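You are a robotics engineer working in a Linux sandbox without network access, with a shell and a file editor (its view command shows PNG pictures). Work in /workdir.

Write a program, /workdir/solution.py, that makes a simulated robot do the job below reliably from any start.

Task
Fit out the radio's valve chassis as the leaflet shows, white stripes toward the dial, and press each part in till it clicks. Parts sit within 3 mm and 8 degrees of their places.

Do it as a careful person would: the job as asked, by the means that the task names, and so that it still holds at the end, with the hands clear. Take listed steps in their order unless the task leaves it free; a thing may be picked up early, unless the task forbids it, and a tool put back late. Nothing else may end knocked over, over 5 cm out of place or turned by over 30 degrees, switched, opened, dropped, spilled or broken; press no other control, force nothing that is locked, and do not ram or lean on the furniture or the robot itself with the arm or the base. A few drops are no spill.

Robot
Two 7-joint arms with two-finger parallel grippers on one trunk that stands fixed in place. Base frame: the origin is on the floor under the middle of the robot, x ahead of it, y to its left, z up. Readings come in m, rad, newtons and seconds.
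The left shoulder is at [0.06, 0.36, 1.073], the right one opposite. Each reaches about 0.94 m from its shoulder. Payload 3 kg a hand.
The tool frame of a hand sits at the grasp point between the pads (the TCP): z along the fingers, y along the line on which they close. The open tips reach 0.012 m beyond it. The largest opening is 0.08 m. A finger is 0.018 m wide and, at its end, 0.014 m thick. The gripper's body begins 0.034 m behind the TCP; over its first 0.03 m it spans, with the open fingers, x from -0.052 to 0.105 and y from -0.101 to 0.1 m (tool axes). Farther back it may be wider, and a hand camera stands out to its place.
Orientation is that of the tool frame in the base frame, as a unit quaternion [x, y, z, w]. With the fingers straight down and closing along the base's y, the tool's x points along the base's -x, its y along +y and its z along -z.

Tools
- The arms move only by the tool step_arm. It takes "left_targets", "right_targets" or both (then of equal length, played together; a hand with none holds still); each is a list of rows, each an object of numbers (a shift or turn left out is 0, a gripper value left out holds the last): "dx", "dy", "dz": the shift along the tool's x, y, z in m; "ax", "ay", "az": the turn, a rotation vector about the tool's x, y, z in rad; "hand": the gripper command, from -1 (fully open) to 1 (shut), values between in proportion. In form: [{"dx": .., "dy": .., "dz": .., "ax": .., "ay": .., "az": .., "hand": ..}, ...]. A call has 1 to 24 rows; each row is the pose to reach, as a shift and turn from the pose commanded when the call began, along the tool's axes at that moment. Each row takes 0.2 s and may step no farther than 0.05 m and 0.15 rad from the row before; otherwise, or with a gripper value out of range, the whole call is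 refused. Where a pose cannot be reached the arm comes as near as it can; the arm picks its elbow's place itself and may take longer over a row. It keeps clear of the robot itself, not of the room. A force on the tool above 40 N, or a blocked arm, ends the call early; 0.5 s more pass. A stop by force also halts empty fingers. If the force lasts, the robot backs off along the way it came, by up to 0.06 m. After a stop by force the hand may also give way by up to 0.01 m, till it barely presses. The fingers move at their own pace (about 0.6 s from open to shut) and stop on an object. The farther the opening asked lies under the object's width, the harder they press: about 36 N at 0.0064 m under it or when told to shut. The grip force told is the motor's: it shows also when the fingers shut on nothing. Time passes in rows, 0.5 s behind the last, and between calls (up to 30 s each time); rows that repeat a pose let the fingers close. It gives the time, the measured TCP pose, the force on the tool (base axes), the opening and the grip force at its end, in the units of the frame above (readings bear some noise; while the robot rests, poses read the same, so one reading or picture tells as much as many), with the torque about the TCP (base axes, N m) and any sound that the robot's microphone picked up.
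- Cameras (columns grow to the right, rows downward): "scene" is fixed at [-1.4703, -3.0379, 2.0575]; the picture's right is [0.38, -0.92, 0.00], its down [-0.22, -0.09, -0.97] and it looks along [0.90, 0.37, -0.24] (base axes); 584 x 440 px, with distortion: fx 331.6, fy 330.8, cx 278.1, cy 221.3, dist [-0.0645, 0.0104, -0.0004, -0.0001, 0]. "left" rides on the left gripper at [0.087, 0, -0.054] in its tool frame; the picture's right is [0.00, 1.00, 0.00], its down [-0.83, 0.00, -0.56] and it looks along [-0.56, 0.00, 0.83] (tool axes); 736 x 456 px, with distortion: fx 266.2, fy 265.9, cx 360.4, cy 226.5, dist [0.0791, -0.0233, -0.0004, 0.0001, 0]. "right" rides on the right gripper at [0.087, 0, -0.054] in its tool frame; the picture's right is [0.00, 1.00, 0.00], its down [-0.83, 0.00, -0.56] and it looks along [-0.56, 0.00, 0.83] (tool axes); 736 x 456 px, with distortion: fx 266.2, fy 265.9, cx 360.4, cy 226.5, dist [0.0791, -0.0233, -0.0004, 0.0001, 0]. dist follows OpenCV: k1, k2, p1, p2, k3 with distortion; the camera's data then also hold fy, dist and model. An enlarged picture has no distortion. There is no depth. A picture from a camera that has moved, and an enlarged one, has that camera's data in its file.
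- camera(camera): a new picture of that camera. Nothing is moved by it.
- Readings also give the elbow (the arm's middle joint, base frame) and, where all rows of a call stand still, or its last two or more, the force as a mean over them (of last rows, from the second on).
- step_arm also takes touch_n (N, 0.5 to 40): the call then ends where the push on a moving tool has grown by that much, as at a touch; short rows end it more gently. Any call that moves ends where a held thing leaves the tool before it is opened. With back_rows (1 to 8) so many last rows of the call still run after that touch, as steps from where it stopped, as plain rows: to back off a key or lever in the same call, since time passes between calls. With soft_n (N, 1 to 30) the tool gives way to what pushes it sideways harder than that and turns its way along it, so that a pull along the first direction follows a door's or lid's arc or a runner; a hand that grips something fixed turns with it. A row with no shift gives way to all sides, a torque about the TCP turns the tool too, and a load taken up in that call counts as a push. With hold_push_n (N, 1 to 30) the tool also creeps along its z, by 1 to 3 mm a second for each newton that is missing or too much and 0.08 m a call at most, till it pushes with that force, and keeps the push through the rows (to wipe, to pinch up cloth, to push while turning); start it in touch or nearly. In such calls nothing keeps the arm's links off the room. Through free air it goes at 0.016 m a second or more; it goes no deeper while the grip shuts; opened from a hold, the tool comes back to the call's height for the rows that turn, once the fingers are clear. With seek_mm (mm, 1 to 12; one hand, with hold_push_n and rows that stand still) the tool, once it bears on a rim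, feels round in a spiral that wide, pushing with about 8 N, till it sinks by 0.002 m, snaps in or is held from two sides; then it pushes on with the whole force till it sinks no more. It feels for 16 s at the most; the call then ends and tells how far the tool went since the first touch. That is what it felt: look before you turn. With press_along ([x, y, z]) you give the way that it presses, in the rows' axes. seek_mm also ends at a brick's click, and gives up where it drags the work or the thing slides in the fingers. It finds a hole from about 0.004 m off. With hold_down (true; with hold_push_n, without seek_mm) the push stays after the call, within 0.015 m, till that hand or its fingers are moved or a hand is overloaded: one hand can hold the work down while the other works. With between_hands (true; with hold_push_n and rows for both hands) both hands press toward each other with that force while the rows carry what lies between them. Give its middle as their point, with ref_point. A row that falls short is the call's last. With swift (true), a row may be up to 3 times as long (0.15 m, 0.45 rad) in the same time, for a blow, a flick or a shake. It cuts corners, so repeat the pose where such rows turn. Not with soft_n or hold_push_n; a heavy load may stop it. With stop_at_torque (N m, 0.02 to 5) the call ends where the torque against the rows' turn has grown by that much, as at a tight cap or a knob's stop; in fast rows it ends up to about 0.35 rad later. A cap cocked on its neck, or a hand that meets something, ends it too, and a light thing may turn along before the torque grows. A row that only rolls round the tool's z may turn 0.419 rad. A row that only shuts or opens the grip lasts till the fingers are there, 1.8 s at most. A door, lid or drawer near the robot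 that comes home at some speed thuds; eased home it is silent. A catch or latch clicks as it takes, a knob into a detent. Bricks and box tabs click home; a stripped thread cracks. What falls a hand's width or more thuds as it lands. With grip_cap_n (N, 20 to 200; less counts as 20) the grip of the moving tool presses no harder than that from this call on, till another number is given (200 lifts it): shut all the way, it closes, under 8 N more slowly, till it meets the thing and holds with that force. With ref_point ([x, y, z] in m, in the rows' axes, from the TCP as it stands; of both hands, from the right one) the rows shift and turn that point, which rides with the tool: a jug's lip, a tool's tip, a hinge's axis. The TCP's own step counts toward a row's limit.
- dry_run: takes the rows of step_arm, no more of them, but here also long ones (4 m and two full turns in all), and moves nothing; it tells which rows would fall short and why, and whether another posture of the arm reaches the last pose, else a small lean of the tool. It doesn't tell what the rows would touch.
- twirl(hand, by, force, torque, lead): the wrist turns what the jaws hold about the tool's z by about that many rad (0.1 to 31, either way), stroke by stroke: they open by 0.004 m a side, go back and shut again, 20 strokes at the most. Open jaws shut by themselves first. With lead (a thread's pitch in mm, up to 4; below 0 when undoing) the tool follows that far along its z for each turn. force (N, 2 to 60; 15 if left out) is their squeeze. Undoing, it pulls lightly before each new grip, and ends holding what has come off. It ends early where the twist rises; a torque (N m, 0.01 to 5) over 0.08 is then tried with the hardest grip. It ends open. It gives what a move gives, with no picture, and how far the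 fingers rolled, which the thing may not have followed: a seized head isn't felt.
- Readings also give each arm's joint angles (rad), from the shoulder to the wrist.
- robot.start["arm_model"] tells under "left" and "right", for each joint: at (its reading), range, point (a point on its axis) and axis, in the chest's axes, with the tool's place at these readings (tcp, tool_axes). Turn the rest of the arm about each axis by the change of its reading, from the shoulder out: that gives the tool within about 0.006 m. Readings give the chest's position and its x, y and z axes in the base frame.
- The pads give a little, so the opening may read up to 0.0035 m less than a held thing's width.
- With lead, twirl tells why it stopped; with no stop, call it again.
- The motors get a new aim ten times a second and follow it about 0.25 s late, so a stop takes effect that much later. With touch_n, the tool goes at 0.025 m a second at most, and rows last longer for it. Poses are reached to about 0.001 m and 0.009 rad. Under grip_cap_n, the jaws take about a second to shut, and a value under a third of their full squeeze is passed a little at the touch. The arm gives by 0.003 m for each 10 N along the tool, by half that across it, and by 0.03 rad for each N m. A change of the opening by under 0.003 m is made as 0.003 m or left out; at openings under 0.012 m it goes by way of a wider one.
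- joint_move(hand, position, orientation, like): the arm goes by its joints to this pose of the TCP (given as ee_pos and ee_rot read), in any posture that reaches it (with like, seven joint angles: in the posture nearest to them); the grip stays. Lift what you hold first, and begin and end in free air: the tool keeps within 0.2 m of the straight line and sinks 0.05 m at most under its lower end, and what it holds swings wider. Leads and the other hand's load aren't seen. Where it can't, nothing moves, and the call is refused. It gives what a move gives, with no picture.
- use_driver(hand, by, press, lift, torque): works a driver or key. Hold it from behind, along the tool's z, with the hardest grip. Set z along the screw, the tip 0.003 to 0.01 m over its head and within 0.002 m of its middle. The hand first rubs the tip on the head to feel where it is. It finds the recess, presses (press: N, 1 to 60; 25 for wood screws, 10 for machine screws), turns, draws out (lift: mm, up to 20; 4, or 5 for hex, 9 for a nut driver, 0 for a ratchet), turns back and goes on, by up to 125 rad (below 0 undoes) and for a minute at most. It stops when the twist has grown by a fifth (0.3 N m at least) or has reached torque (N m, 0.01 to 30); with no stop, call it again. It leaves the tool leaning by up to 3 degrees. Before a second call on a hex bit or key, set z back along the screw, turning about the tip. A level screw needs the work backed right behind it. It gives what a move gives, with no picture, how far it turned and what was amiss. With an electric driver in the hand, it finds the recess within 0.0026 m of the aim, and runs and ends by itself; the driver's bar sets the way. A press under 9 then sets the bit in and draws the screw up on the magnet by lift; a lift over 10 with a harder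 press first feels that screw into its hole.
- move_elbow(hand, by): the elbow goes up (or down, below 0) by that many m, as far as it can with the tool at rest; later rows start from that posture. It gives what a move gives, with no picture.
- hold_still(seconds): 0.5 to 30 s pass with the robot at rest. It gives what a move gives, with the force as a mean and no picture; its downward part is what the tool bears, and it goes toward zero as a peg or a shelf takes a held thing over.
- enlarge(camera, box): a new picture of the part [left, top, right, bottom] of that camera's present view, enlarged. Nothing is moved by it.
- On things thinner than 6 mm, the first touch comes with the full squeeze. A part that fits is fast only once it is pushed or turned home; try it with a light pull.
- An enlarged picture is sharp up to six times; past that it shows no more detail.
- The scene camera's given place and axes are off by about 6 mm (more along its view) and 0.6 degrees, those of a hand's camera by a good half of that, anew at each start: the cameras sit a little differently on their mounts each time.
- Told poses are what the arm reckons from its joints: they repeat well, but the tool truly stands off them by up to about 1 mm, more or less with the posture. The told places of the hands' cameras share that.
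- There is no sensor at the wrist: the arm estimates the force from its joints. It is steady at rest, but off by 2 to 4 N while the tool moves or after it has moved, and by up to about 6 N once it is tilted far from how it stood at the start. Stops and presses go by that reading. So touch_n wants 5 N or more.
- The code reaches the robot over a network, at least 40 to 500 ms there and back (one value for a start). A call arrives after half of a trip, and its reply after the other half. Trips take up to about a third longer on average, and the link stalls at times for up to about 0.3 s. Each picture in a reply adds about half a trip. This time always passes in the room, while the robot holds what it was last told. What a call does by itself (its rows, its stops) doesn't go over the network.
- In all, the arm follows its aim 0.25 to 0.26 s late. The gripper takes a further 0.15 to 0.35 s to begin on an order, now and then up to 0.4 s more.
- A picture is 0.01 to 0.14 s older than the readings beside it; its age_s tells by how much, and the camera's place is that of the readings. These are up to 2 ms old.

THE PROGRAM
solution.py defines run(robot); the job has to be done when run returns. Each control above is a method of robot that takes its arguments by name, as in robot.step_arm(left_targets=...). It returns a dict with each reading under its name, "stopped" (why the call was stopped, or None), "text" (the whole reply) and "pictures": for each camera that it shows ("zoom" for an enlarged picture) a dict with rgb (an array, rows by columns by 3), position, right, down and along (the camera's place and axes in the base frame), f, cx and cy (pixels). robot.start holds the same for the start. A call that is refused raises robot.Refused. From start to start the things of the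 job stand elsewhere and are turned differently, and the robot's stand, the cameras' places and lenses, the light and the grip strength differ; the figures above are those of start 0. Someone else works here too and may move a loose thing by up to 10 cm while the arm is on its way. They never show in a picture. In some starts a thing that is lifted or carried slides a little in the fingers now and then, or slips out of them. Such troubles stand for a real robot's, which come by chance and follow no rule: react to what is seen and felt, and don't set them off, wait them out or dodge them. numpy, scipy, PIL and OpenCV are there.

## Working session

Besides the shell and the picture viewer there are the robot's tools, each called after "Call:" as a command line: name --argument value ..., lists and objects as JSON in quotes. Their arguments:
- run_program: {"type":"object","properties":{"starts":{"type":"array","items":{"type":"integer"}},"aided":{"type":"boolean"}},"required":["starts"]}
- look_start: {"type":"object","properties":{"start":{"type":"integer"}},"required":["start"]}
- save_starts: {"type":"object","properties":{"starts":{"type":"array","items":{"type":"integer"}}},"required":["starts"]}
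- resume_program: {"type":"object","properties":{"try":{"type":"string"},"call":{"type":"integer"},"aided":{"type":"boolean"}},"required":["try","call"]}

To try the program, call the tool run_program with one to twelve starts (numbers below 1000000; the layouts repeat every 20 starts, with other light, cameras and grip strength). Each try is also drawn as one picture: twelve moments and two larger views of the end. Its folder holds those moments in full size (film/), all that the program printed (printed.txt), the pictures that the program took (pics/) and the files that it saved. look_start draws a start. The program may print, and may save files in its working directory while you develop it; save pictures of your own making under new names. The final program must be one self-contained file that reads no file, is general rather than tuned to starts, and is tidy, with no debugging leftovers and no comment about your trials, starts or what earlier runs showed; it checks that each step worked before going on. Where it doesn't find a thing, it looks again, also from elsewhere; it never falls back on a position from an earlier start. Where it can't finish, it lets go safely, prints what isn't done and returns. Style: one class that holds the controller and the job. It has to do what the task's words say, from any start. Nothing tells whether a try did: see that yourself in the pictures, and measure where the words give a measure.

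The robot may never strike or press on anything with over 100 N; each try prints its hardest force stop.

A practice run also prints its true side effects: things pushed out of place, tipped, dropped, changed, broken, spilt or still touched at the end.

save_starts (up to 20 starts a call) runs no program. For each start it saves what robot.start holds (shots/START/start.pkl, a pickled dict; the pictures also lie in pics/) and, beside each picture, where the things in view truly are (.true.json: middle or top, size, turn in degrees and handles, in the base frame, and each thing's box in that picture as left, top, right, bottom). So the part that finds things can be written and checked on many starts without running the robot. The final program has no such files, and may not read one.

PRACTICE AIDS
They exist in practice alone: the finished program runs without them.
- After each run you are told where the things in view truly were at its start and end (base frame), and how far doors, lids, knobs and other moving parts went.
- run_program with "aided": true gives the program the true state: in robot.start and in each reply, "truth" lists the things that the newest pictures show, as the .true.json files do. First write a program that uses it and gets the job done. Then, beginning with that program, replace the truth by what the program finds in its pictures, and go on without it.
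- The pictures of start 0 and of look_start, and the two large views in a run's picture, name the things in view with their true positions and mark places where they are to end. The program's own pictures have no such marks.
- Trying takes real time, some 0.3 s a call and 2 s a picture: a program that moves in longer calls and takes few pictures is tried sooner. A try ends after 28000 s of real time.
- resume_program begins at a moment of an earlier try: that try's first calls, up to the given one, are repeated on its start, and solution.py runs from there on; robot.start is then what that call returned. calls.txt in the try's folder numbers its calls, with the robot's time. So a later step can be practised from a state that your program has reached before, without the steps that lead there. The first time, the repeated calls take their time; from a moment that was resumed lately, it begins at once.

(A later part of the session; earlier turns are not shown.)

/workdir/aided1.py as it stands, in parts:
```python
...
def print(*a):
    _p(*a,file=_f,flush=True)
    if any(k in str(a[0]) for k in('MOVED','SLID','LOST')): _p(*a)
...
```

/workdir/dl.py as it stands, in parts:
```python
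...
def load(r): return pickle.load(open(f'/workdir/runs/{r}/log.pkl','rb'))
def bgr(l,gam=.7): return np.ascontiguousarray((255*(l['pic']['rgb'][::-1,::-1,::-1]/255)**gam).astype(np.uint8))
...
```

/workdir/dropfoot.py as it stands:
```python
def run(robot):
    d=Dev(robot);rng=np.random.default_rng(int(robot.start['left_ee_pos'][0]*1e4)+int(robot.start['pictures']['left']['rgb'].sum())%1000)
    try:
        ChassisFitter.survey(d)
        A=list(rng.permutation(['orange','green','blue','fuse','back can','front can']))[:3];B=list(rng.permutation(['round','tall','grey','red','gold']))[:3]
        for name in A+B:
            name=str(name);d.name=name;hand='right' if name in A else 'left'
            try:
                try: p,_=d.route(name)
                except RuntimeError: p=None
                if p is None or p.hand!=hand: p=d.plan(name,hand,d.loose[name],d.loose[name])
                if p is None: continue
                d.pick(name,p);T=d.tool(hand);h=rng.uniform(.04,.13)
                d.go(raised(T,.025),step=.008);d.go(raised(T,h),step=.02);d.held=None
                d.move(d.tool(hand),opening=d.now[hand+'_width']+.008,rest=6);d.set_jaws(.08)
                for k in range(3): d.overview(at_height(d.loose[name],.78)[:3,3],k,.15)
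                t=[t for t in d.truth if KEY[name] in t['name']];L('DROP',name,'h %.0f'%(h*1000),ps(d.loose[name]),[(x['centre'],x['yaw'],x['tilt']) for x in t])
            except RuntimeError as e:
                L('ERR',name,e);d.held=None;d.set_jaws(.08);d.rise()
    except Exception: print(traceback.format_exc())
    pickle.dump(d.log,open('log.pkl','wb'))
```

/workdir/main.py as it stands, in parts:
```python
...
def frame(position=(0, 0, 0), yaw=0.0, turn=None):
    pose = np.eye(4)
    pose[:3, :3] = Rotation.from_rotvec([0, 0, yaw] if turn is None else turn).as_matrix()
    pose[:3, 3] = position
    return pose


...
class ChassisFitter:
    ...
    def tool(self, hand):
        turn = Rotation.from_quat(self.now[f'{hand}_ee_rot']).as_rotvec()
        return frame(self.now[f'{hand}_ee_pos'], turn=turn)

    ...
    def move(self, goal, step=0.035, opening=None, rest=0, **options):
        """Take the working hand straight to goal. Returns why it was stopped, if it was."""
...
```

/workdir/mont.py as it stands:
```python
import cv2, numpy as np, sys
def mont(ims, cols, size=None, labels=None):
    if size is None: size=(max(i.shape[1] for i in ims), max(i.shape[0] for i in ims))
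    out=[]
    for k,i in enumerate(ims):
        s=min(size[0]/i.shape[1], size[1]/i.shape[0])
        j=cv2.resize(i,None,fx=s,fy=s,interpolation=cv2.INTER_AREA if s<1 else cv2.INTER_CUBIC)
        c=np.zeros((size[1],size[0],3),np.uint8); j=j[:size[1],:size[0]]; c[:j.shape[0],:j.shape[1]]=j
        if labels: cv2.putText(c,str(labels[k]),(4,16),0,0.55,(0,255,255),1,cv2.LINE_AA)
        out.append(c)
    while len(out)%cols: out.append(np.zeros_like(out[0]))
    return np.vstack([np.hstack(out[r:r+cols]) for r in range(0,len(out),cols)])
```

Call:
run_program --starts '[0,1,2,3,4,7]' --aided true

```text
start 0: the program ran to its end; ended at 221 s after 156 calls; force stops 0; side effects: radio red on the floor; radio gold broken; radio grey broken; picture: runs/015_start0/film.png
truly, at the start (base frame, m): valve chassis middle [0.77, 0.109, 0.79], turned -87.0 degrees; gold radio valve middle [0.675, 0.369, 0.805], turned -104.0 degrees; red radio valve middle [0.649, 0.498, 0.8], turned -59.0 degrees; grey radio valve middle [0.662, 0.434, 0.808], turned -69.0 degrees; tall clear radio valve middle [0.72, 0.513, 0.818], turned -49.0 degrees; round clear radio valve middle [0.733, 0.448, 0.806], turned -94.0 degrees; green coil middle [0.65, -0.264, 0.797], turned -72.0 degrees; orange coil middle [0.667, -0.133, 0.797], turned -117.0 degrees; blue capacitor middle [0.739, -0.142, 0.806], turned -82.0 degrees; white fuse plug middle [0.658, -0.198, 0.78], turned -97.0 degrees; screening can middle [0.809, -0.178, 0.798], turned -97.0 degrees; screening can middle [0.799, -0.257, 0.798], turned -97.0 degrees; coil board middle [0.731, -0.208, 0.756], turned -97.0 degrees; valve board middle [0.733, 0.448, 0.756], turned -79.0 degrees
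truly, at the end (base frame, m): valve chassis middle [0.77, 0.109, 0.79], turned -87.0 degrees; gold radio valve middle [-1.278, -10.249, -60.022], turned -157.0 degrees; red radio valve middle [0.828, 0.091, 0.017], turned 124.0 degrees; grey radio valve middle [-3.218, -10.246, -59.997], turned -86.0 degrees; tall clear radio valve middle [0.72, 0.513, 0.818], turned -49.0 degrees; round clear radio valve middle [0.717, 0.428, 0.79], turned -53.0 degrees; green coil middle [0.65, -0.264, 0.797], turned -72.0 degrees; orange coil middle [0.667, -0.133, 0.797], turned -117.0 degrees; blue capacitor middle [0.739, -0.143, 0.806], turned -82.0 degrees; white fuse plug middle [0.658, -0.198, 0.78], turned -97.0 degrees; screening can middle [0.809, -0.178, 0.798], turned -97.0 degrees; screening can middle [0.799, -0.257, 0.798], turned -97.0 degrees; valve board middle [0.733, 0.448, 0.756], turned -79.0 degrees; coil board middle [0.731, -0.208, 0.756], turned -97.0 degrees

start 1: the program ran to its end; ended at 195 s after 133 calls; force stops 0; side effects: radio red on the floor; picture: runs/015_start1/film.png
truly, at the start (base frame, m): valve chassis middle [0.781, 0.133, 0.79], turned -90.0 degrees; gold radio valve middle [0.688, 0.37, 0.805], turned -116.0 degrees; red radio valve middle [0.689, 0.502, 0.8], turned -71.0 degrees; grey radio valve middle [0.688, 0.436, 0.808], turned -81.0 degrees; tall clear radio valve middle [0.762, 0.501, 0.818], turned -61.0 degrees; round clear radio valve middle [0.761, 0.435, 0.806], turned -106.0 degrees; green coil middle [0.696, -0.274, 0.797], turned -63.0 degrees; orange coil middle [0.691, -0.142, 0.797], turned -108.0 degrees; blue capacitor middle [0.764, -0.14, 0.806], turned -73.0 degrees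; white fuse plug middle [0.693, -0.208, 0.78], turned -88.0 degrees; screening can middle [0.839, -0.163, 0.798], turned -88.0 degrees; screening can middle [0.842, -0.243, 0.798], turned -88.0 degrees; coil board middle [0.766, -0.206, 0.756], turned -88.0 degrees; valve board middle [0.761, 0.435, 0.756], turned -91.0 degrees
truly, at the end (base frame, m): valve chassis middle [0.781, 0.133, 0.79], turned -90.0 degrees; gold radio valve middle [0.688, 0.371, 0.805], turned -116.0 degrees; red radio valve middle [-0.042, 0.249, 0.016], turned 110.0 degrees; grey radio valve middle [0.688, 0.436, 0.808], turned -81.0 degrees; tall clear radio valve middle [0.762, 0.501, 0.818], turned -61.0 degrees; round clear radio valve middle [0.755, 0.399, 0.791], turned -151.0 degrees; green coil middle [0.696, -0.274, 0.797], turned -63.0 degrees; orange coil middle [0.69, -0.142, 0.797], turned -108.0 degrees; blue capacitor middle [0.764, -0.14, 0.806], turned -73.0 degrees; white fuse plug middle [0.693, -0.208, 0.78], turned -88.0 degrees; screening can middle [0.839, -0.163, 0.798], turned -88.0 degrees; screening can middle [0.842, -0.243, 0.798], turned -88.0 degrees; valve board middle [0.761, 0.435, 0.756], turned -91.0 degrees; coil board middle [0.766, -0.206, 0.756], turned -88.0 degrees

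start 2: the program ran to its end; ended at 212 s after 117 calls; force stops 0; side effects: none; picture: runs/015_start2/film.png
truly, at the start (base frame, m): valve chassis middle [0.795, 0.121, 0.79], turned -94.0 degrees; gold radio valve middle [0.686, 0.383, 0.805], turned -109.0 degrees; red radio valve middle [0.672, 0.514, 0.8], turned -64.0 degrees; grey radio valve middle [0.679, 0.449, 0.808], turned -74.0 degrees; tall clear radio valve middle [0.745, 0.522, 0.818], turned -54.0 degrees; round clear radio valve middle [0.751, 0.456, 0.806], turned -99.0 degrees; green coil middle [0.687, -0.285, 0.797], turned -63.0 degrees; orange coil middle [0.681, -0.153, 0.797], turned -108.0 degrees; blue capacitor middle [0.754, -0.15, 0.806], turned -73.0 degrees; white fuse plug middle [0.684, -0.219, 0.78], turned -88.0 degrees; screening can middle [0.829, -0.173, 0.798], turned -88.0 degrees; screening can middle [0.832, -0.253, 0.798], turned -88.0 degrees; valve board middle [0.751, 0.456, 0.756], turned -84.0 degrees; coil board middle [0.757, -0.216, 0.756], turned -88.0 degrees
truly, at the end (base frame, m): valve chassis middle [0.795, 0.121, 0.79], turned -94.0 degrees; gold radio valve middle [0.686, 0.384, 0.805], turned -110.0 degrees; red radio valve middle [0.672, 0.514, 0.8], turned -64.0 degrees; grey radio valve middle [0.679, 0.449, 0.808], turned -74.0 degrees; tall clear radio valve middle [1.127, 0.545, 0.761], turned 64.0 degrees; round clear radio valve middle [0.752, 0.42, 0.791], turned -141.0 degrees; green coil middle [0.687, -0.285, 0.797], turned -63.0 degrees; orange coil middle [0.681, -0.154, 0.797], turned -108.0 degrees; blue capacitor middle [0.804, -0.197, 0.786], turned -159.0 degrees; white fuse plug middle [0.684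, -0.219, 0.78], turned -88.0 degrees; screening can middle [0.836, -0.167, 0.798], turned -86.0 degrees; screening can middle [0.846, -0.272, 0.798], turned -84.0 degrees; valve board middle [0.751, 0.456, 0.756], turned -84.0 degrees; coil board middle [0.757, -0.216, 0.756], turned -88.0 degrees

start 3: the program ran to its end; ended at 209 s after 133 calls; force stops 0; side effects: none; picture: runs/015_start3/film.png
truly, at the start (base frame, m): valve chassis middle [0.792, 0.111, 0.79], turned -95.0 degrees; gold radio valve middle [0.702, 0.379, 0.805], turned -123.0 degrees; red radio valve middle [0.72, 0.51, 0.8], turned -78.0 degrees; grey radio valve middle [0.711, 0.444, 0.808], turned -88.0 degrees; tall clear radio valve middle [0.792, 0.5, 0.818], turned -68.0 degrees; round clear radio valve middle [0.783, 0.434, 0.806], turned -113.0 degrees; green coil middle [0.654, -0.278, 0.797], turned -68.0 degrees; orange coil middle [0.661, -0.146, 0.797], turned -113.0 degrees; blue capacitor middle [0.734, -0.15, 0.806], turned -78.0 degrees; white fuse plug middle [0.657, -0.212, 0.78], turned -93.0 degrees; screening can middle [0.806, -0.18, 0.798], turned -93.0 degrees; screening can middle [0.802, -0.26, 0.798], turned -93.0 degrees; coil board middle [0.73, -0.216, 0.756], turned -93.0 degrees; valve board middle [0.783, 0.434, 0.756], turned -98.0 degrees
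truly, at the end (base frame, m): valve chassis middle [0.792, 0.111, 0.79], turned -95.0 degrees; gold radio valve middle [0.702, 0.379, 0.805], turned -123.0 degrees; red radio valve middle [0.72, 0.51, 0.8], turned -78.0 degrees; grey radio valve middle [0.711, 0.444, 0.808], turned -88.0 degrees; tall clear radio valve middle [0.793, 0.5, 0.818], turned -68.0 degrees; round clear radio valve middle [0.783, 0.434, 0.806], turned -113.0 degrees; green coil middle [0.654, -0.278, 0.797], turned -68.0 degrees; orange coil middle [0.661, -0.146, 0.797], turned -113.0 degrees; blue capacitor middle [0.734, -0.15, 0.806], turned -78.0 degrees; white fuse plug middle [0.657, -0.212, 0.78], turned -93.0 degrees; screening can middle [0.806, -0.181, 0.798], turned -93.0 degrees; screening can middle [0.802, -0.261, 0.798], turned -93.0 degrees; valve board middle [0.783, 0.434, 0.756], turned -98.0 degrees; coil board middle [0.73, -0.216, 0.756], turned -93.0 degrees
truly, parts that move: book mailer front wall turns from 90 (shut) to 0 (open) degrees: 0 at the start, 0 to 0 on the way, 0 at the end

start 4: the program ran to its end; ended at 218 s after 135 calls; force stops 0; side effects: none; picture: runs/015_start4/film.png
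truly, at the start (base frame, m): valve chassis middle [0.766, 0.131, 0.79], turned -91.0 degrees; gold radio valve middle [0.705, 0.384, 0.805], turned -109.0 degrees; red radio valve middle [0.69, 0.515, 0.8], turned -64.0 degrees; grey radio valve middle [0.698, 0.45, 0.808], turned -74.0 degrees; tall clear radio valve middle [0.763, 0.523, 0.818], turned -54.0 degrees; round clear radio valve middle [0.77, 0.458, 0.806], turned -99.0 degrees; green coil middle [0.656, -0.264, 0.797], turned -71.0 degrees; orange coil middle [0.67, -0.132, 0.797], turned -116.0 degrees; blue capacitor middle [0.743, -0.14, 0.806], turned -81.0 degrees; white fuse plug middle [0.663, -0.198, 0.78], turned -96.0 degrees; screening can middle [0.813, -0.174, 0.798], turned -96.0 degrees; screening can middle [0.805, -0.254, 0.798], turned -96.0 degrees; coil board middle [0.736, -0.206, 0.756], turned -96.0 degrees; valve board middle [0.77, 0.458, 0.756], turned -84.0 degrees
truly, at the end (base frame, m): valve chassis middle [0.766, 0.131, 0.79], turned -91.0 degrees; gold radio valve middle [0.705, 0.384, 0.805], turned -109.0 degrees; red radio valve middle [0.691, 0.515, 0.8], turned -65.0 degrees; grey radio valve middle [0.698, 0.449, 0.808], turned -74.0 degrees; tall clear radio valve middle [0.762, 0.523, 0.818], turned -53.0 degrees; round clear radio valve middle [0.77, 0.458, 0.806], turned -99.0 degrees; green coil middle [0.656, -0.264, 0.797], turned -71.0 degrees; orange coil middle [0.67, -0.132, 0.797], turned -116.0 degrees; blue capacitor middle [0.743, -0.14, 0.806], turned -81.0 degrees; white fuse plug middle [0.663, -0.198, 0.78], turned -96.0 degrees; screening can middle [0.813, -0.174, 0.798], turned -96.0 degrees; screening can middle [0.805, -0.254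, 0.798], turned -96.0 degrees; valve board middle [0.77, 0.458, 0.756], turned -84.0 degrees; coil board middle [0.736, -0.206, 0.756], turned -96.0 degrees
truly, parts that move: book mailer front wall turns from 90 (shut) to 0 (open) degrees: 0 at the start, 0 to 0 on the way, 0 at the end

start 7: the program ran to its end; ended at 306 s after 156 calls; force stops 0; side effects: none; picture: runs/015_start7/film.png
truly, at the start (base frame, m): valve chassis middle [0.77, 0.11, 0.79], turned -90.0 degrees; gold radio valve middle [0.667, 0.381, 0.805], turned -121.0 degrees; red radio valve middle [0.681, 0.512, 0.8], turned -76.0 degrees; grey radio valve middle [0.674, 0.446, 0.808], turned -86.0 degrees; tall clear radio valve middle [0.753, 0.504, 0.818], turned -66.0 degrees; round clear radio valve middle [0.746, 0.438, 0.806], turned -111.0 degrees; green coil middle [0.677, -0.286, 0.797], turned -63.0 degrees; orange coil middle [0.672, -0.154, 0.797], turned -108.0 degrees; blue capacitor middle [0.745, -0.151, 0.806], turned -73.0 degrees; white fuse plug middle [0.674, -0.22, 0.78], turned -88.0 degrees; screening can middle [0.82, -0.175, 0.798], turned -88.0 degrees; screening can middle [0.823, -0.255, 0.798], turned -88.0 degrees; valve board middle [0.746, 0.438, 0.756], turned -96.0 degrees
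truly, at the end (base frame, m): valve chassis middle [0.77, 0.11, 0.79], turned -90.0 degrees; gold radio valve middle [0.667, 0.381, 0.805], turned -121.0 degrees; red radio valve middle [0.698, 0.662, 0.757], turned -114.0 degrees; grey radio valve middle [0.674, 0.446, 0.808], turned -86.0 degrees; tall clear radio valve middle [0.753, 0.504, 0.818], turned -66.0 degrees; round clear radio valve middle [0.745, 0.438, 0.806], turned -110.0 degrees; green coil middle [0.676, -0.287, 0.797], turned -63.0 degrees; orange coil middle [0.671, -0.154, 0.797], turned -108.0 degrees; blue capacitor middle [0.745, -0.151, 0.806], turned -73.0 degrees; white fuse plug middle [0.674, -0.22, 0.78], turned -88.0 degrees; screening can middle [0.82, -0.175, 0.798], turned -88.0 degrees; screening can middle [0.821, -0.255, 0.798], turned -88.0 degrees; valve board middle [0.746, 0.438, 0.756], turned -96.0 degrees; coil board middle [0.747, -0.217, 0.756], turned -88.0 degrees
```

```bash
cd /workdir && grep -h "^DROP\|^ERR\|heard" runs/015_start*/dev.txt | sed 's/heard: //;s/ t [0-9.]*$//' | cut -c1-130 | awk '/^   >/{p=p $0; next}{print $0 p; p=""}'
```

```text
DROP front can h 57 [798.8 -257.5 752.0 y-8.0] [([0.809, -0.178, 0.798], -97.0, 0), ([0.799, -0.257, 0.798], -97.0, 0)]
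DROP green h 116 [649.2 -264.6 772.0 y17.4] [([0.65, -0.264, 0.797], -72.0, 0)]   > thud
DROP blue h 60 [738.8 -143.0 772.0 y7.6] [([0.739, -0.143, 0.806], -82.0, 0)]
DROP round h 56 [734.4 446.8 772.0 y-3.6] [([0.716, 0.429, 0.79], -57.0, 80)]   > crash
DROP grey h 81 [661.6 432.7 772.0 y21.3] [([-3.218, -10.246, -59.997], -86.0, 86)]   > crash
DROP red h 88 [649.5 498.0 772.0 y31.3] [([0.828, 0.091, 0.017], 124.0, 89)]   > thud, thud
DROP green h 108 [696.0 -274.4 772.0 y27.2] [([0.696, -0.274, 0.797], -63.0, 0)]   > thud
DROP orange h 120 [690.7 -142.3 772.0 y-17.9] [([0.69, -0.142, 0.797], -108.0, 0)]   > thud
DROP gold h 85 [687.8 369.9 772.0 y-25.6] [([0.688, 0.371, 0.805], -116.0, 0)]
DROP round h 101 [761.3 435.3 772.0 y-15.7] [([0.755, 0.399, 0.791], -151.0, 83)]   > thud
DROP red h 98 [689.3 501.8 772.0 y18.7] [([-0.042, 0.249, 0.016], 110.0, 89)]   > thud, thud, thud, thud
DROP orange h 87 [680.4 -153.6 772.0 y-17.5] [([0.681, -0.154, 0.797], -108.0, 0)]
DROP blue h 124 [754.0 -150.5 772.0 y17.5] [([0.804, -0.197, 0.786], -159.0, 110)]   > thud
DROP tall h 75 [744.5 521.5 772.0 y36.1] [([1.127, 0.545, 0.761], 64.0, 84)]
DROP gold h 108 [686.1 382.3 772.0 y-18.8] [([0.686, 0.384, 0.805], -110.0, 0)]   > thud
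ERR round it is not where it was expected
DROP front can h 61 [801.1 -260.0 752.0 y-4.0] [([0.806, -0.18, 0.798], -93.0, 0), ([0.802, -0.261, 0.798], -93.0, 0)]
DROP back can h 76 [806.7 -180.3 752.0 y-4.0] [([0.806, -0.181, 0.798], -93.0, 0), ([0.802, -0.261, 0.798], -93.0, 0)]
DROP gold h 84 [701.9 378.8 772.0 y-32.6] [([0.702, 0.379, 0.805], -123.0, 0)]   > thud
DROP tall h 42 [792.3 500.4 772.0 y22.1] [([0.793, 0.5, 0.818], -68.0, 0)]
DROP grey h 71 [710.8 445.0 772.0 y1.6] [([0.711, 0.444, 0.808], -88.0, 0)]
DROP blue h 126 [742.7 -139.9 772.0 y8.8] [([0.743, -0.14, 0.806], -81.0, 0)]   > thud
DROP front can h 88 [805.2 -253.0 752.0 y-6.0] [([0.813, -0.174, 0.798], -96.0, 0), ([0.805, -0.254, 0.798], -96.0, 0)]
DROP tall h 62 [762.6 523.5 772.0 y36.3] [([0.762, 0.523, 0.818], -53.0, 0)]
DROP grey h 130 [697.3 449.8 772.0 y16.4] [([0.698, 0.449, 0.808], -74.0, 0)]   > thud
DROP red h 118 [691.0 515.4 772.0 y26.6] [([0.691, 0.515, 0.8], -65.0, 0)]   > thud
DROP orange h 70 [672.1 -154.1 772.0 y-18.2] [([0.671, -0.154, 0.797], -108.0, 0)]
DROP front can h 63 [822.7 -254.4 752.0 y2.0] [([0.82, -0.175, 0.798], -88.0, 0), ([0.821, -0.255, 0.798], -88.0, 0)]
DROP green h 115 [676.8 -285.7 772.0 y26.8] [([0.676, -0.287, 0.797], -63.0, 0)]   > thud
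DROP tall h 112 [753.1 504.2 772.0 y23.8] [([0.753, 0.504, 0.818], -66.0, 0)]   > thud
DROP red h 52 [680.5 511.7 772.0 y13.5] [([0.698, 0.662, 0.757], -114.0, 89)]
DROP round h 129 [746.1 438.2 772.0 y-21.0] [([0.745, 0.438, 0.806], -110.0, 0)]   > thud
```

```bash
cd /workdir; python - <<'E'
import re,glob,numpy as np
for f in sorted(glob.glob('runs/01[34]_*/dev.txt')):
    o=[];n=0
    for l in open(f):
        if 'merit' in l: cur=' '.join(l.split(' h ')[0].split());n+=1;k=0
        m=re.match(r'  held#\d+ \[(.*?)\]',l)
        if m:
            x=np.array(m[1].split(),float);k+=1
            if abs(x[2])>2.2 or abs(x[3:5]).max()>2: o.append(f'{n}:{cur}/{k} {x[[0,2,4]]}')
        if 'left the tool' in l: o.append(f'{n}:{cur} OUT')
    print(f[5:-8],n,o)
E
```

```text
013_start14 12 ['9:round left seat/1 [ 3.6 -0.8 -3.2]', '11:fuse right seat OUT']
014_start11 15 ['8:blue left seat/1 [  0.1 -15.7   0.2]']
014_start15 14 ['10:tall left seat/1 [ 0.3 -3.3  0.3]']
014_start16 15 []
014_start17 17 ['2:green right pocket/1 [ -0.  -13.9   1.7]', '3:green left seat/1 [  2.6 -21.1  -1.8]', '13:tall left seat/1 [-2.6 -2.6  1.2]', '13:tall left seat/2 [ 0.4 -3.1 -1.1]', '14:fuse right seat/1 [ 0.9 -1.   4. ]']
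014_start18 13 ['3:back can right pocket/1 [-2.3  2.   1. ]', '3:back can right pocket/2 [ 2.1 -2.1 -1.8]', '11:grey left seat/1 [ -0.2 -15.8  -0.1]']
014_start19 13 ['12:red left seat/1 [-0.1 -2.3  1.7]']
014_start25 4 []
014_start34 14 []
014_start5 13 ['11:grey left seat/1 [-0.2 -2.3  1.4]']
014_start6 3 ['3:back can right pocket OUT']
```

```bash
cd /workdir && python - <<'E'
s=open('dropfoot.py').read()
a=s.index("        A=list(");b=s.index("        for name in A+B")
s=s[:a]+"        A=[rng.choice(['orange','green','blue']),'fuse',rng.choice(['back can','front can'])];B=list(rng.permutation(['round','tall','grey','red','gold']))[:2]\n"+s[b:]
s=s.replace("h=rng.uniform(.04,.13)","h=rng.uniform(.035,.06)")
s=s.replace("d.held=None\n                d.move(","d.held=None\n                T=d.tool(hand);d.move(frame(T[:3,3]+[-.02 if 'can' in name else rng.uniform(0,.02),rng.uniform(-.012,.012),0])@frame(turn=[rng.uniform(-.15,.15),-.3 if 'can' in name else rng.uniform(0,.3),0])@frame(-T[:3,3])@T,touch_n=6)\n                d.move(")
open('dropfoot.py','w').write(s)
E
cat main.py devfoot.py dropfoot.py > solution.py
```

```text
(no output)
```

Call:
run_program --starts '[8,9,10,12,13,25]' --aided true

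```text
start 8: the program ran to its end; ended at 179 s after 118 calls; force stops 0; side effects: radio condenser on the floor; picture: runs/016_start8/film.png
truly, at the start (base frame, m): valve chassis middle [0.763, 0.122, 0.79], turned -93.0 degrees; gold radio valve middle [0.645, 0.385, 0.805], turned -110.0 degrees; red radio valve middle [0.634, 0.517, 0.8], turned -65.0 degrees; grey radio valve middle [0.639, 0.451, 0.808], turned -75.0 degrees; tall clear radio valve middle [0.706, 0.523, 0.818], turned -55.0 degrees; round clear radio valve middle [0.712, 0.457, 0.806], turned -100.0 degrees; green coil middle [0.671, -0.284, 0.797], turned -64.0 degrees; orange coil middle [0.668, -0.152, 0.797], turned -109.0 degrees; blue capacitor middle [0.741, -0.151, 0.806], turned -74.0 degrees; white fuse plug middle [0.67, -0.218, 0.78], turned -89.0 degrees; screening can middle [0.816, -0.175, 0.798], turned -89.0 degrees; screening can middle [0.817, -0.255, 0.798], turned -89.0 degrees; coil board middle [0.743, -0.217, 0.756], turned -89.0 degrees; valve board middle [0.712, 0.457, 0.756], turned -85.0 degrees
truly, at the end (base frame, m): valve chassis middle [0.763, 0.122, 0.79], turned -93.0 degrees; gold radio valve middle [0.645, 0.385, 0.805], turned -110.0 degrees; red radio valve middle [0.664, 0.508, 0.788], turned -111.0 degrees; grey radio valve middle [0.643, 0.45, 0.808], turned -85.0 degrees; tall clear radio valve middle [0.708, 0.523, 0.818], turned -54.0 degrees; round clear radio valve middle [0.712, 0.457, 0.806], turned -100.0 degrees; green coil middle [0.671, -0.284, 0.797], turned -64.0 degrees; orange coil middle [0.668, -0.152, 0.797], turned -109.0 degrees; blue capacitor middle [0.992, -0.742, 0.018], turned -119.0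 degrees; white fuse plug middle [0.67, -0.218, 0.78], turned -89.0 degrees; screening can middle [0.816, -0.175, 0.798], turned -89.0 degrees; screening can middle [0.82, -0.254, 0.798], turned -89.0 degrees; valve board middle [0.712, 0.457, 0.756], turned -85.0 degrees; coil board middle [0.743, -0.217, 0.756], turned -89.0 degrees
truly, parts that move: book mailer front wall turns from 90 (shut) to 0 (open) degrees: 0 at the start, 0 to 0 on the way, 0 at the end

start 9: the program ran to its end; ended at 139 s after 100 calls; force stops 0; side effects: none; picture: runs/016_start9/film.png
truly, at the start (base frame, m): valve chassis middle [0.79, 0.11, 0.79], turned -94.0 degrees; gold radio valve middle [0.635, 0.384, 0.805], turned -114.0 degrees; red radio valve middle [0.633, 0.516, 0.8], turned -69.0 degrees; grey radio valve middle [0.634, 0.45, 0.808], turned -79.0 degrees; tall clear radio valve middle [0.706, 0.517, 0.818], turned -59.0 degrees; round clear radio valve middle [0.707, 0.451, 0.806], turned -104.0 degrees; green coil middle [0.675, -0.266, 0.797], turned -65.0 degrees; orange coil middle [0.675, -0.134, 0.797], turned -110.0 degrees; blue capacitor middle [0.748, -0.134, 0.806], turned -75.0 degrees; white fuse plug middle [0.675, -0.2, 0.78], turned -90.0 degrees; screening can middle [0.822, -0.16, 0.798], turned -90.0 degrees; screening can middle [0.822, -0.24, 0.798], turned -90.0 degrees; coil board middle [0.748, -0.2, 0.756], turned -90.0 degrees; valve board middle [0.707, 0.451, 0.756], turned -89.0 degrees
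truly, at the end (base frame, m): valve chassis middle [0.79, 0.11, 0.79], turned -94.0 degrees; gold radio valve middle [0.635, 0.384, 0.805], turned -114.0 degrees; red radio valve middle [0.633, 0.516, 0.8], turned -69.0 degrees; grey radio valve middle [0.661, 0.405, 0.791], turned 45.0 degrees; tall clear radio valve middle [0.85, 0.317, 0.761], turned -88.0 degrees; round clear radio valve middle [0.708, 0.45, 0.806], turned -100.0 degrees; green coil middle [0.675, -0.266, 0.797], turned -65.0 degrees; orange coil middle [0.675, -0.134, 0.797], turned -110.0 degrees; blue capacitor middle [0.808, -0.171, 0.779], turned -141.0 degrees; white fuse plug middle [0.675, -0.2, 0.78], turned -90.0 degrees; screening can middle [0.844, -0.146, 0.798], turned -70.0 degrees; screening can middle [0.83, -0.252, 0.798], turned -91.0 degrees; valve board middle [0.707, 0.451, 0.756], turned -89.0 degrees; coil board middle [0.748, -0.2, 0.756], turned -90.0 degrees

start 10: the program ran to its end; ended at 169 s after 103 calls; force stops 0; side effects: none; picture: runs/016_start10/film.png
truly, at the start (base frame, m): valve chassis middle [0.791, 0.121, 0.79], turned -92.0 degrees; gold radio valve middle [0.631, 0.372, 0.805], turned -110.0 degrees; red radio valve middle [0.619, 0.503, 0.8], turned -65.0 degrees; grey radio valve middle [0.625, 0.437, 0.808], turned -75.0 degrees; tall clear radio valve middle [0.692, 0.51, 0.818], turned -55.0 degrees; round clear radio valve middle [0.698, 0.444, 0.806], turned -100.0 degrees; green coil middle [0.667, -0.273, 0.797], turned -67.0 degrees; orange coil middle [0.673, -0.141, 0.797], turned -112.0 degrees; blue capacitor middle [0.746, -0.144, 0.806], turned -77.0 degrees; white fuse plug middle [0.67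, -0.207, 0.78], turned -92.0 degrees; screening can middle [0.819, -0.173, 0.798], turned -92.0 degrees; screening can middle [0.815, -0.253, 0.798], turned -92.0 degrees; coil board middle [0.743, -0.21, 0.756], turned -92.0 degrees; valve board middle [0.698, 0.444, 0.756], turned -85.0 degrees
truly, at the end (base frame, m): valve chassis middle [0.791, 0.121, 0.79], turned -92.0 degrees; gold radio valve middle [0.631, 0.372, 0.805], turned -110.0 degrees; red radio valve middle [0.619, 0.503, 0.8], turned -65.0 degrees; grey radio valve middle [0.663, 0.466, 0.791], turned -68.0 degrees; tall clear radio valve middle [0.608, 0.697, 0.761], turned 150.0 degrees; round clear radio valve middle [0.699, 0.444, 0.806], turned -106.0 degrees; green coil middle [0.667, -0.273, 0.797], turned -67.0 degrees; orange coil middle [0.673, -0.141, 0.797], turned -112.0 degrees; blue capacitor middle [0.851, -0.124, 0.769], turned -72.0 degrees; white fuse plug middle [0.67, -0.207, 0.78], turned -92.0 degrees; screening can middle [0.829, -0.19, 0.798], turned -107.0 degrees; screening can middle [0.815, -0.253, 0.798], turned -92.0 degrees; valve board middle [0.698, 0.444, 0.756], turned -85.0 degrees; coil board middle [0.743, -0.21, 0.756], turned -92.0 degrees

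start 12: the program ran to its end; ended at 212 s after 118 calls; force stops 0; side effects: radio red on the floor; picture: runs/016_start12/film.png
truly, at the start (base frame, m): valve chassis middle [0.788, 0.129, 0.79], turned -84.0 degrees; gold radio valve middle [0.714, 0.374, 0.805], turned -115.0 degrees; red radio valve middle [0.714, 0.506, 0.8], turned -70.0 degrees; grey radio valve middle [0.714, 0.44, 0.808], turned -80.0 degrees; tall clear radio valve middle [0.787, 0.506, 0.818], turned -60.0 degrees; round clear radio valve middle [0.787, 0.44, 0.806], turned -105.0 degrees; green coil middle [0.689, -0.283, 0.797], turned -64.0 degrees; orange coil middle [0.686, -0.151, 0.797], turned -109.0 degrees; blue capacitor middle [0.759, -0.15, 0.806], turned -74.0 degrees; white fuse plug middle [0.688, -0.217, 0.78], turned -89.0 degrees; screening can middle [0.834, -0.174, 0.798], turned -89.0 degrees; screening can middle [0.835, -0.254, 0.798], turned -89.0 degrees; coil board middle [0.761, -0.216, 0.756], turned -89.0 degrees
truly, at the end (base frame, m): valve chassis middle [0.788, 0.129, 0.79], turned -84.0 degrees; gold radio valve middle [0.749, 0.398, 0.79], turned 108.0 degrees; red radio valve middle [0.008, 0.568, 0.017], turned -100.0 degrees; grey radio valve middle [0.714, 0.44, 0.808], turned -80.0 degrees; tall clear radio valve middle [0.787, 0.506, 0.818], turned -60.0 degrees; round clear radio valve middle [0.787, 0.441, 0.806], turned -105.0 degrees; green coil middle [0.689, -0.283, 0.797], turned -64.0 degrees; orange coil middle [0.686, -0.151, 0.797], turned -109.0 degrees; blue capacitor middle [0.823, -0.1, 0.768], turned -156.0 degrees; white fuse plug middle [0.688, -0.217, 0.78], turned -89.0 degrees; screening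 can middle [0.841, -0.178, 0.798], turned -87.0 degrees; screening can middle [0.835, -0.254, 0.798], turned -89.0 degrees; valve board middle [0.787, 0.44, 0.756], turned -90.0 degrees; coil board middle [0.761, -0.216, 0.756], turned -89.0 degrees

start 13: the program ran to its end; ended at 203 s after 119 calls; force stops 0; side effects: none; picture: runs/016_start13/film.png
truly, at the start (base frame, m): valve chassis middle [0.78, 0.132, 0.79], turned -88.0 degrees; gold radio valve middle [0.666, 0.38, 0.805], turned -115.0 degrees; red radio valve middle [0.665, 0.512, 0.8], turned -70.0 degrees; grey radio valve middle [0.665, 0.446, 0.808], turned -80.0 degrees; tall clear radio valve middle [0.738, 0.512, 0.818], turned -60.0 degrees; round clear radio valve middle [0.738, 0.446, 0.806], turned -105.0 degrees; green coil middle [0.675, -0.266, 0.797], turned -65.0 degrees; orange coil middle [0.675, -0.134, 0.797], turned -110.0 degrees; blue capacitor middle [0.748, -0.134, 0.806], turned -75.0 degrees; white fuse plug middle [0.675, -0.2, 0.78], turned -90.0 degrees; screening can middle [0.822, -0.16, 0.798], turned -90.0 degrees; screening can middle [0.822, -0.24, 0.798], turned -90.0 degrees; coil board middle [0.748, -0.2, 0.756], turned -90.0 degrees; valve board middle [0.738, 0.446, 0.756], turned -90.0 degrees
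truly, at the end (base frame, m): valve chassis middle [0.78, 0.132, 0.79], turned -88.0 degrees; gold radio valve middle [0.692, 0.325, 0.759], turned 83.0 degrees; red radio valve middle [0.665, 0.512, 0.8], turned -70.0 degrees; grey radio valve middle [0.665, 0.446, 0.808], turned -80.0 degrees; tall clear radio valve middle [0.738, 0.512, 0.818], turned -60.0 degrees; round clear radio valve middle [0.711, 0.427, 0.791], turned -64.0 degrees; green coil middle [0.675, -0.266, 0.797], turned -65.0 degrees; orange coil middle [0.67, -0.038, 0.756], turned -128.0 degrees; blue capacitor middle [0.748, -0.134, 0.806], turned -76.0 degrees; white fuse plug middle [0.675, -0.2, 0.78], turned -90.0 degrees; screening can middle [0.822, -0.16, 0.798], turned -90.0 degrees; screening can middle [0.823, -0.235, 0.798], turned -90.0 degrees; valve board middle [0.738, 0.446, 0.756], turned -90.0 degrees; coil board middle [0.748, -0.2, 0.756], turned -90.0 degrees

start 25: the program ran to its end; ended at 169 s after 116 calls; force stops 0; side effects: none; picture: runs/016_start25/film.png
truly, at the start (base frame, m): valve chassis middle [0.778, 0.126, 0.79], turned -93.0 degrees; gold radio valve middle [0.698, 0.37, 0.805], turned -115.0 degrees; red radio valve middle [0.699, 0.502, 0.8], turned -70.0 degrees; grey radio valve middle [0.699, 0.436, 0.808], turned -80.0 degrees; tall clear radio valve middle [0.772, 0.501, 0.818], turned -60.0 degrees; round clear radio valve middle [0.772, 0.435, 0.806], turned -105.0 degrees; green coil middle [0.667, -0.262, 0.797], turned -66.0 degrees; orange coil middle [0.669, -0.13, 0.797], turned -111.0 degrees; blue capacitor middle [0.742, -0.131, 0.806], turned -76.0 degrees; white fuse plug middle [0.668,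 -0.196, 0.78], turned -91.0 degrees; screening can middle [0.815, -0.158, 0.798], turned -91.0 degrees; screening can middle [0.814, -0.238, 0.798], turned -91.0 degrees; coil board middle [0.741, -0.197, 0.756], turned -91.0 degrees; valve board middle [0.772, 0.435, 0.756], turned -90.0 degrees
truly, at the end (base frame, m): valve chassis middle [0.778, 0.126, 0.79], turned -93.0 degrees; gold radio valve middle [0.698, 0.37, 0.805], turned -115.0 degrees; red radio valve middle [0.7, 0.505, 0.8], turned -70.0 degrees; grey radio valve middle [0.699, 0.436, 0.808], turned -80.0 degrees; tall clear radio valve middle [0.772, 0.501, 0.818], turned -60.0 degrees; round clear radio valve middle [0.968, 0.725, 0.76], turned -68.0 degrees; green coil middle [0.667, -0.262, 0.797], turned -66.0 degrees; orange coil middle [0.57, -0.013, 0.756], turned -136.0 degrees; blue capacitor middle [0.742, -0.131, 0.806], turned -76.0 degrees; white fuse plug middle [0.668, -0.196, 0.78], turned -91.0 degrees; screening can middle [0.815, -0.158, 0.798], turned -91.0 degrees; screening can middle [0.817, -0.246, 0.798], turned -93.0 degrees; valve board middle [0.772, 0.435, 0.756], turned -90.0 degrees; coil board middle [0.741, -0.197, 0.756], turned -91.0 degrees
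```

```bash
cd /workdir && grep "^DROP\|^ERR" runs/016_start*/dev.txt | sed 's/runs.016_start//;s/.dev.txt:DROP//;s/ h [0-9]* \[[^]]*\]//' | cut -c1-130; cat > a.py <<'E'
from dl import *
ims=[];lab=[]
for r in sorted(glob.glob('runs/016_*')):
    L=load(r[5:]);O=[i for i,l in enumerate(L) if l['tag'].startswith('overview') and 'None' not in l['tag']]
    for h in('right','left'):
        I=[i for i in O if L[i]['h']==h]
        if I: ims.append(bgr(L[I[-2]]));lab.append(r[9:]+' '+str(I[-2]))
cv2.imwrite('v/a.png',mont(ims,4,(490,304),lab))
E
python a.py
```

```text
10 blue [([0.851, -0.124, 0.769], -72.0, 91)]
10 back can [([0.829, -0.19, 0.798], -107.0, 0), ([0.815, -0.253, 0.798], -92.0, 0)]
10 grey [([0.663, 0.466, 0.791], -68.0, 86)]
10/dev.txt:ERR round it is not where it was expected
12 blue [([0.823, -0.1, 0.768], -157.0, 103)]
12 back can [([0.841, -0.178, 0.798], -87.0, 0), ([0.835, -0.254, 0.798], -89.0, 0)]
12 gold [([0.749, 0.398, 0.789], 108.0, 87)]
12 red [([0.008, 0.568, 0.017], -100.0, 89)]
13 orange [([0.67, -0.038, 0.756], -128.0, 92)]
13 front can [([0.822, -0.16, 0.798], -90.0, 0), ([0.823, -0.235, 0.798], -90.0, 0)]
13 gold [([0.692, 0.325, 0.759], 83.0, 84)]
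13 round [([0.711, 0.427, 0.791], -64.0, 82)]
25 orange [([0.57, -0.013, 0.756], -136.0, 92)]
25 front can [([0.815, -0.158, 0.798], -91.0, 0), ([0.817, -0.246, 0.798], -93.0, 0)]
25 round [([0.968, 0.725, 0.76], -68.0, 83)]
25 red [([0.7, 0.505, 0.8], -70.0, 0)]
8 blue [([0.992, -0.742, 0.018], -119.0, 90)]
8 front can [([0.816, -0.175, 0.798], -89.0, 0), ([0.82, -0.254, 0.798], -89.0, 0)]
8 grey [([0.643, 0.45, 0.808], -85.0, 0)]
8 red [([0.664, 0.508, 0.788], -111.0, 88)]
9 blue [([0.808, -0.171, 0.779], -141.0, 102)]
9/dev.txt:ERR back can it is not where it was expected
9 tall [([0.85, 0.317, 0.761], -88.0, 84)]
9 grey [([0.661, 0.405, 0.791], 45.0, 86)]
```

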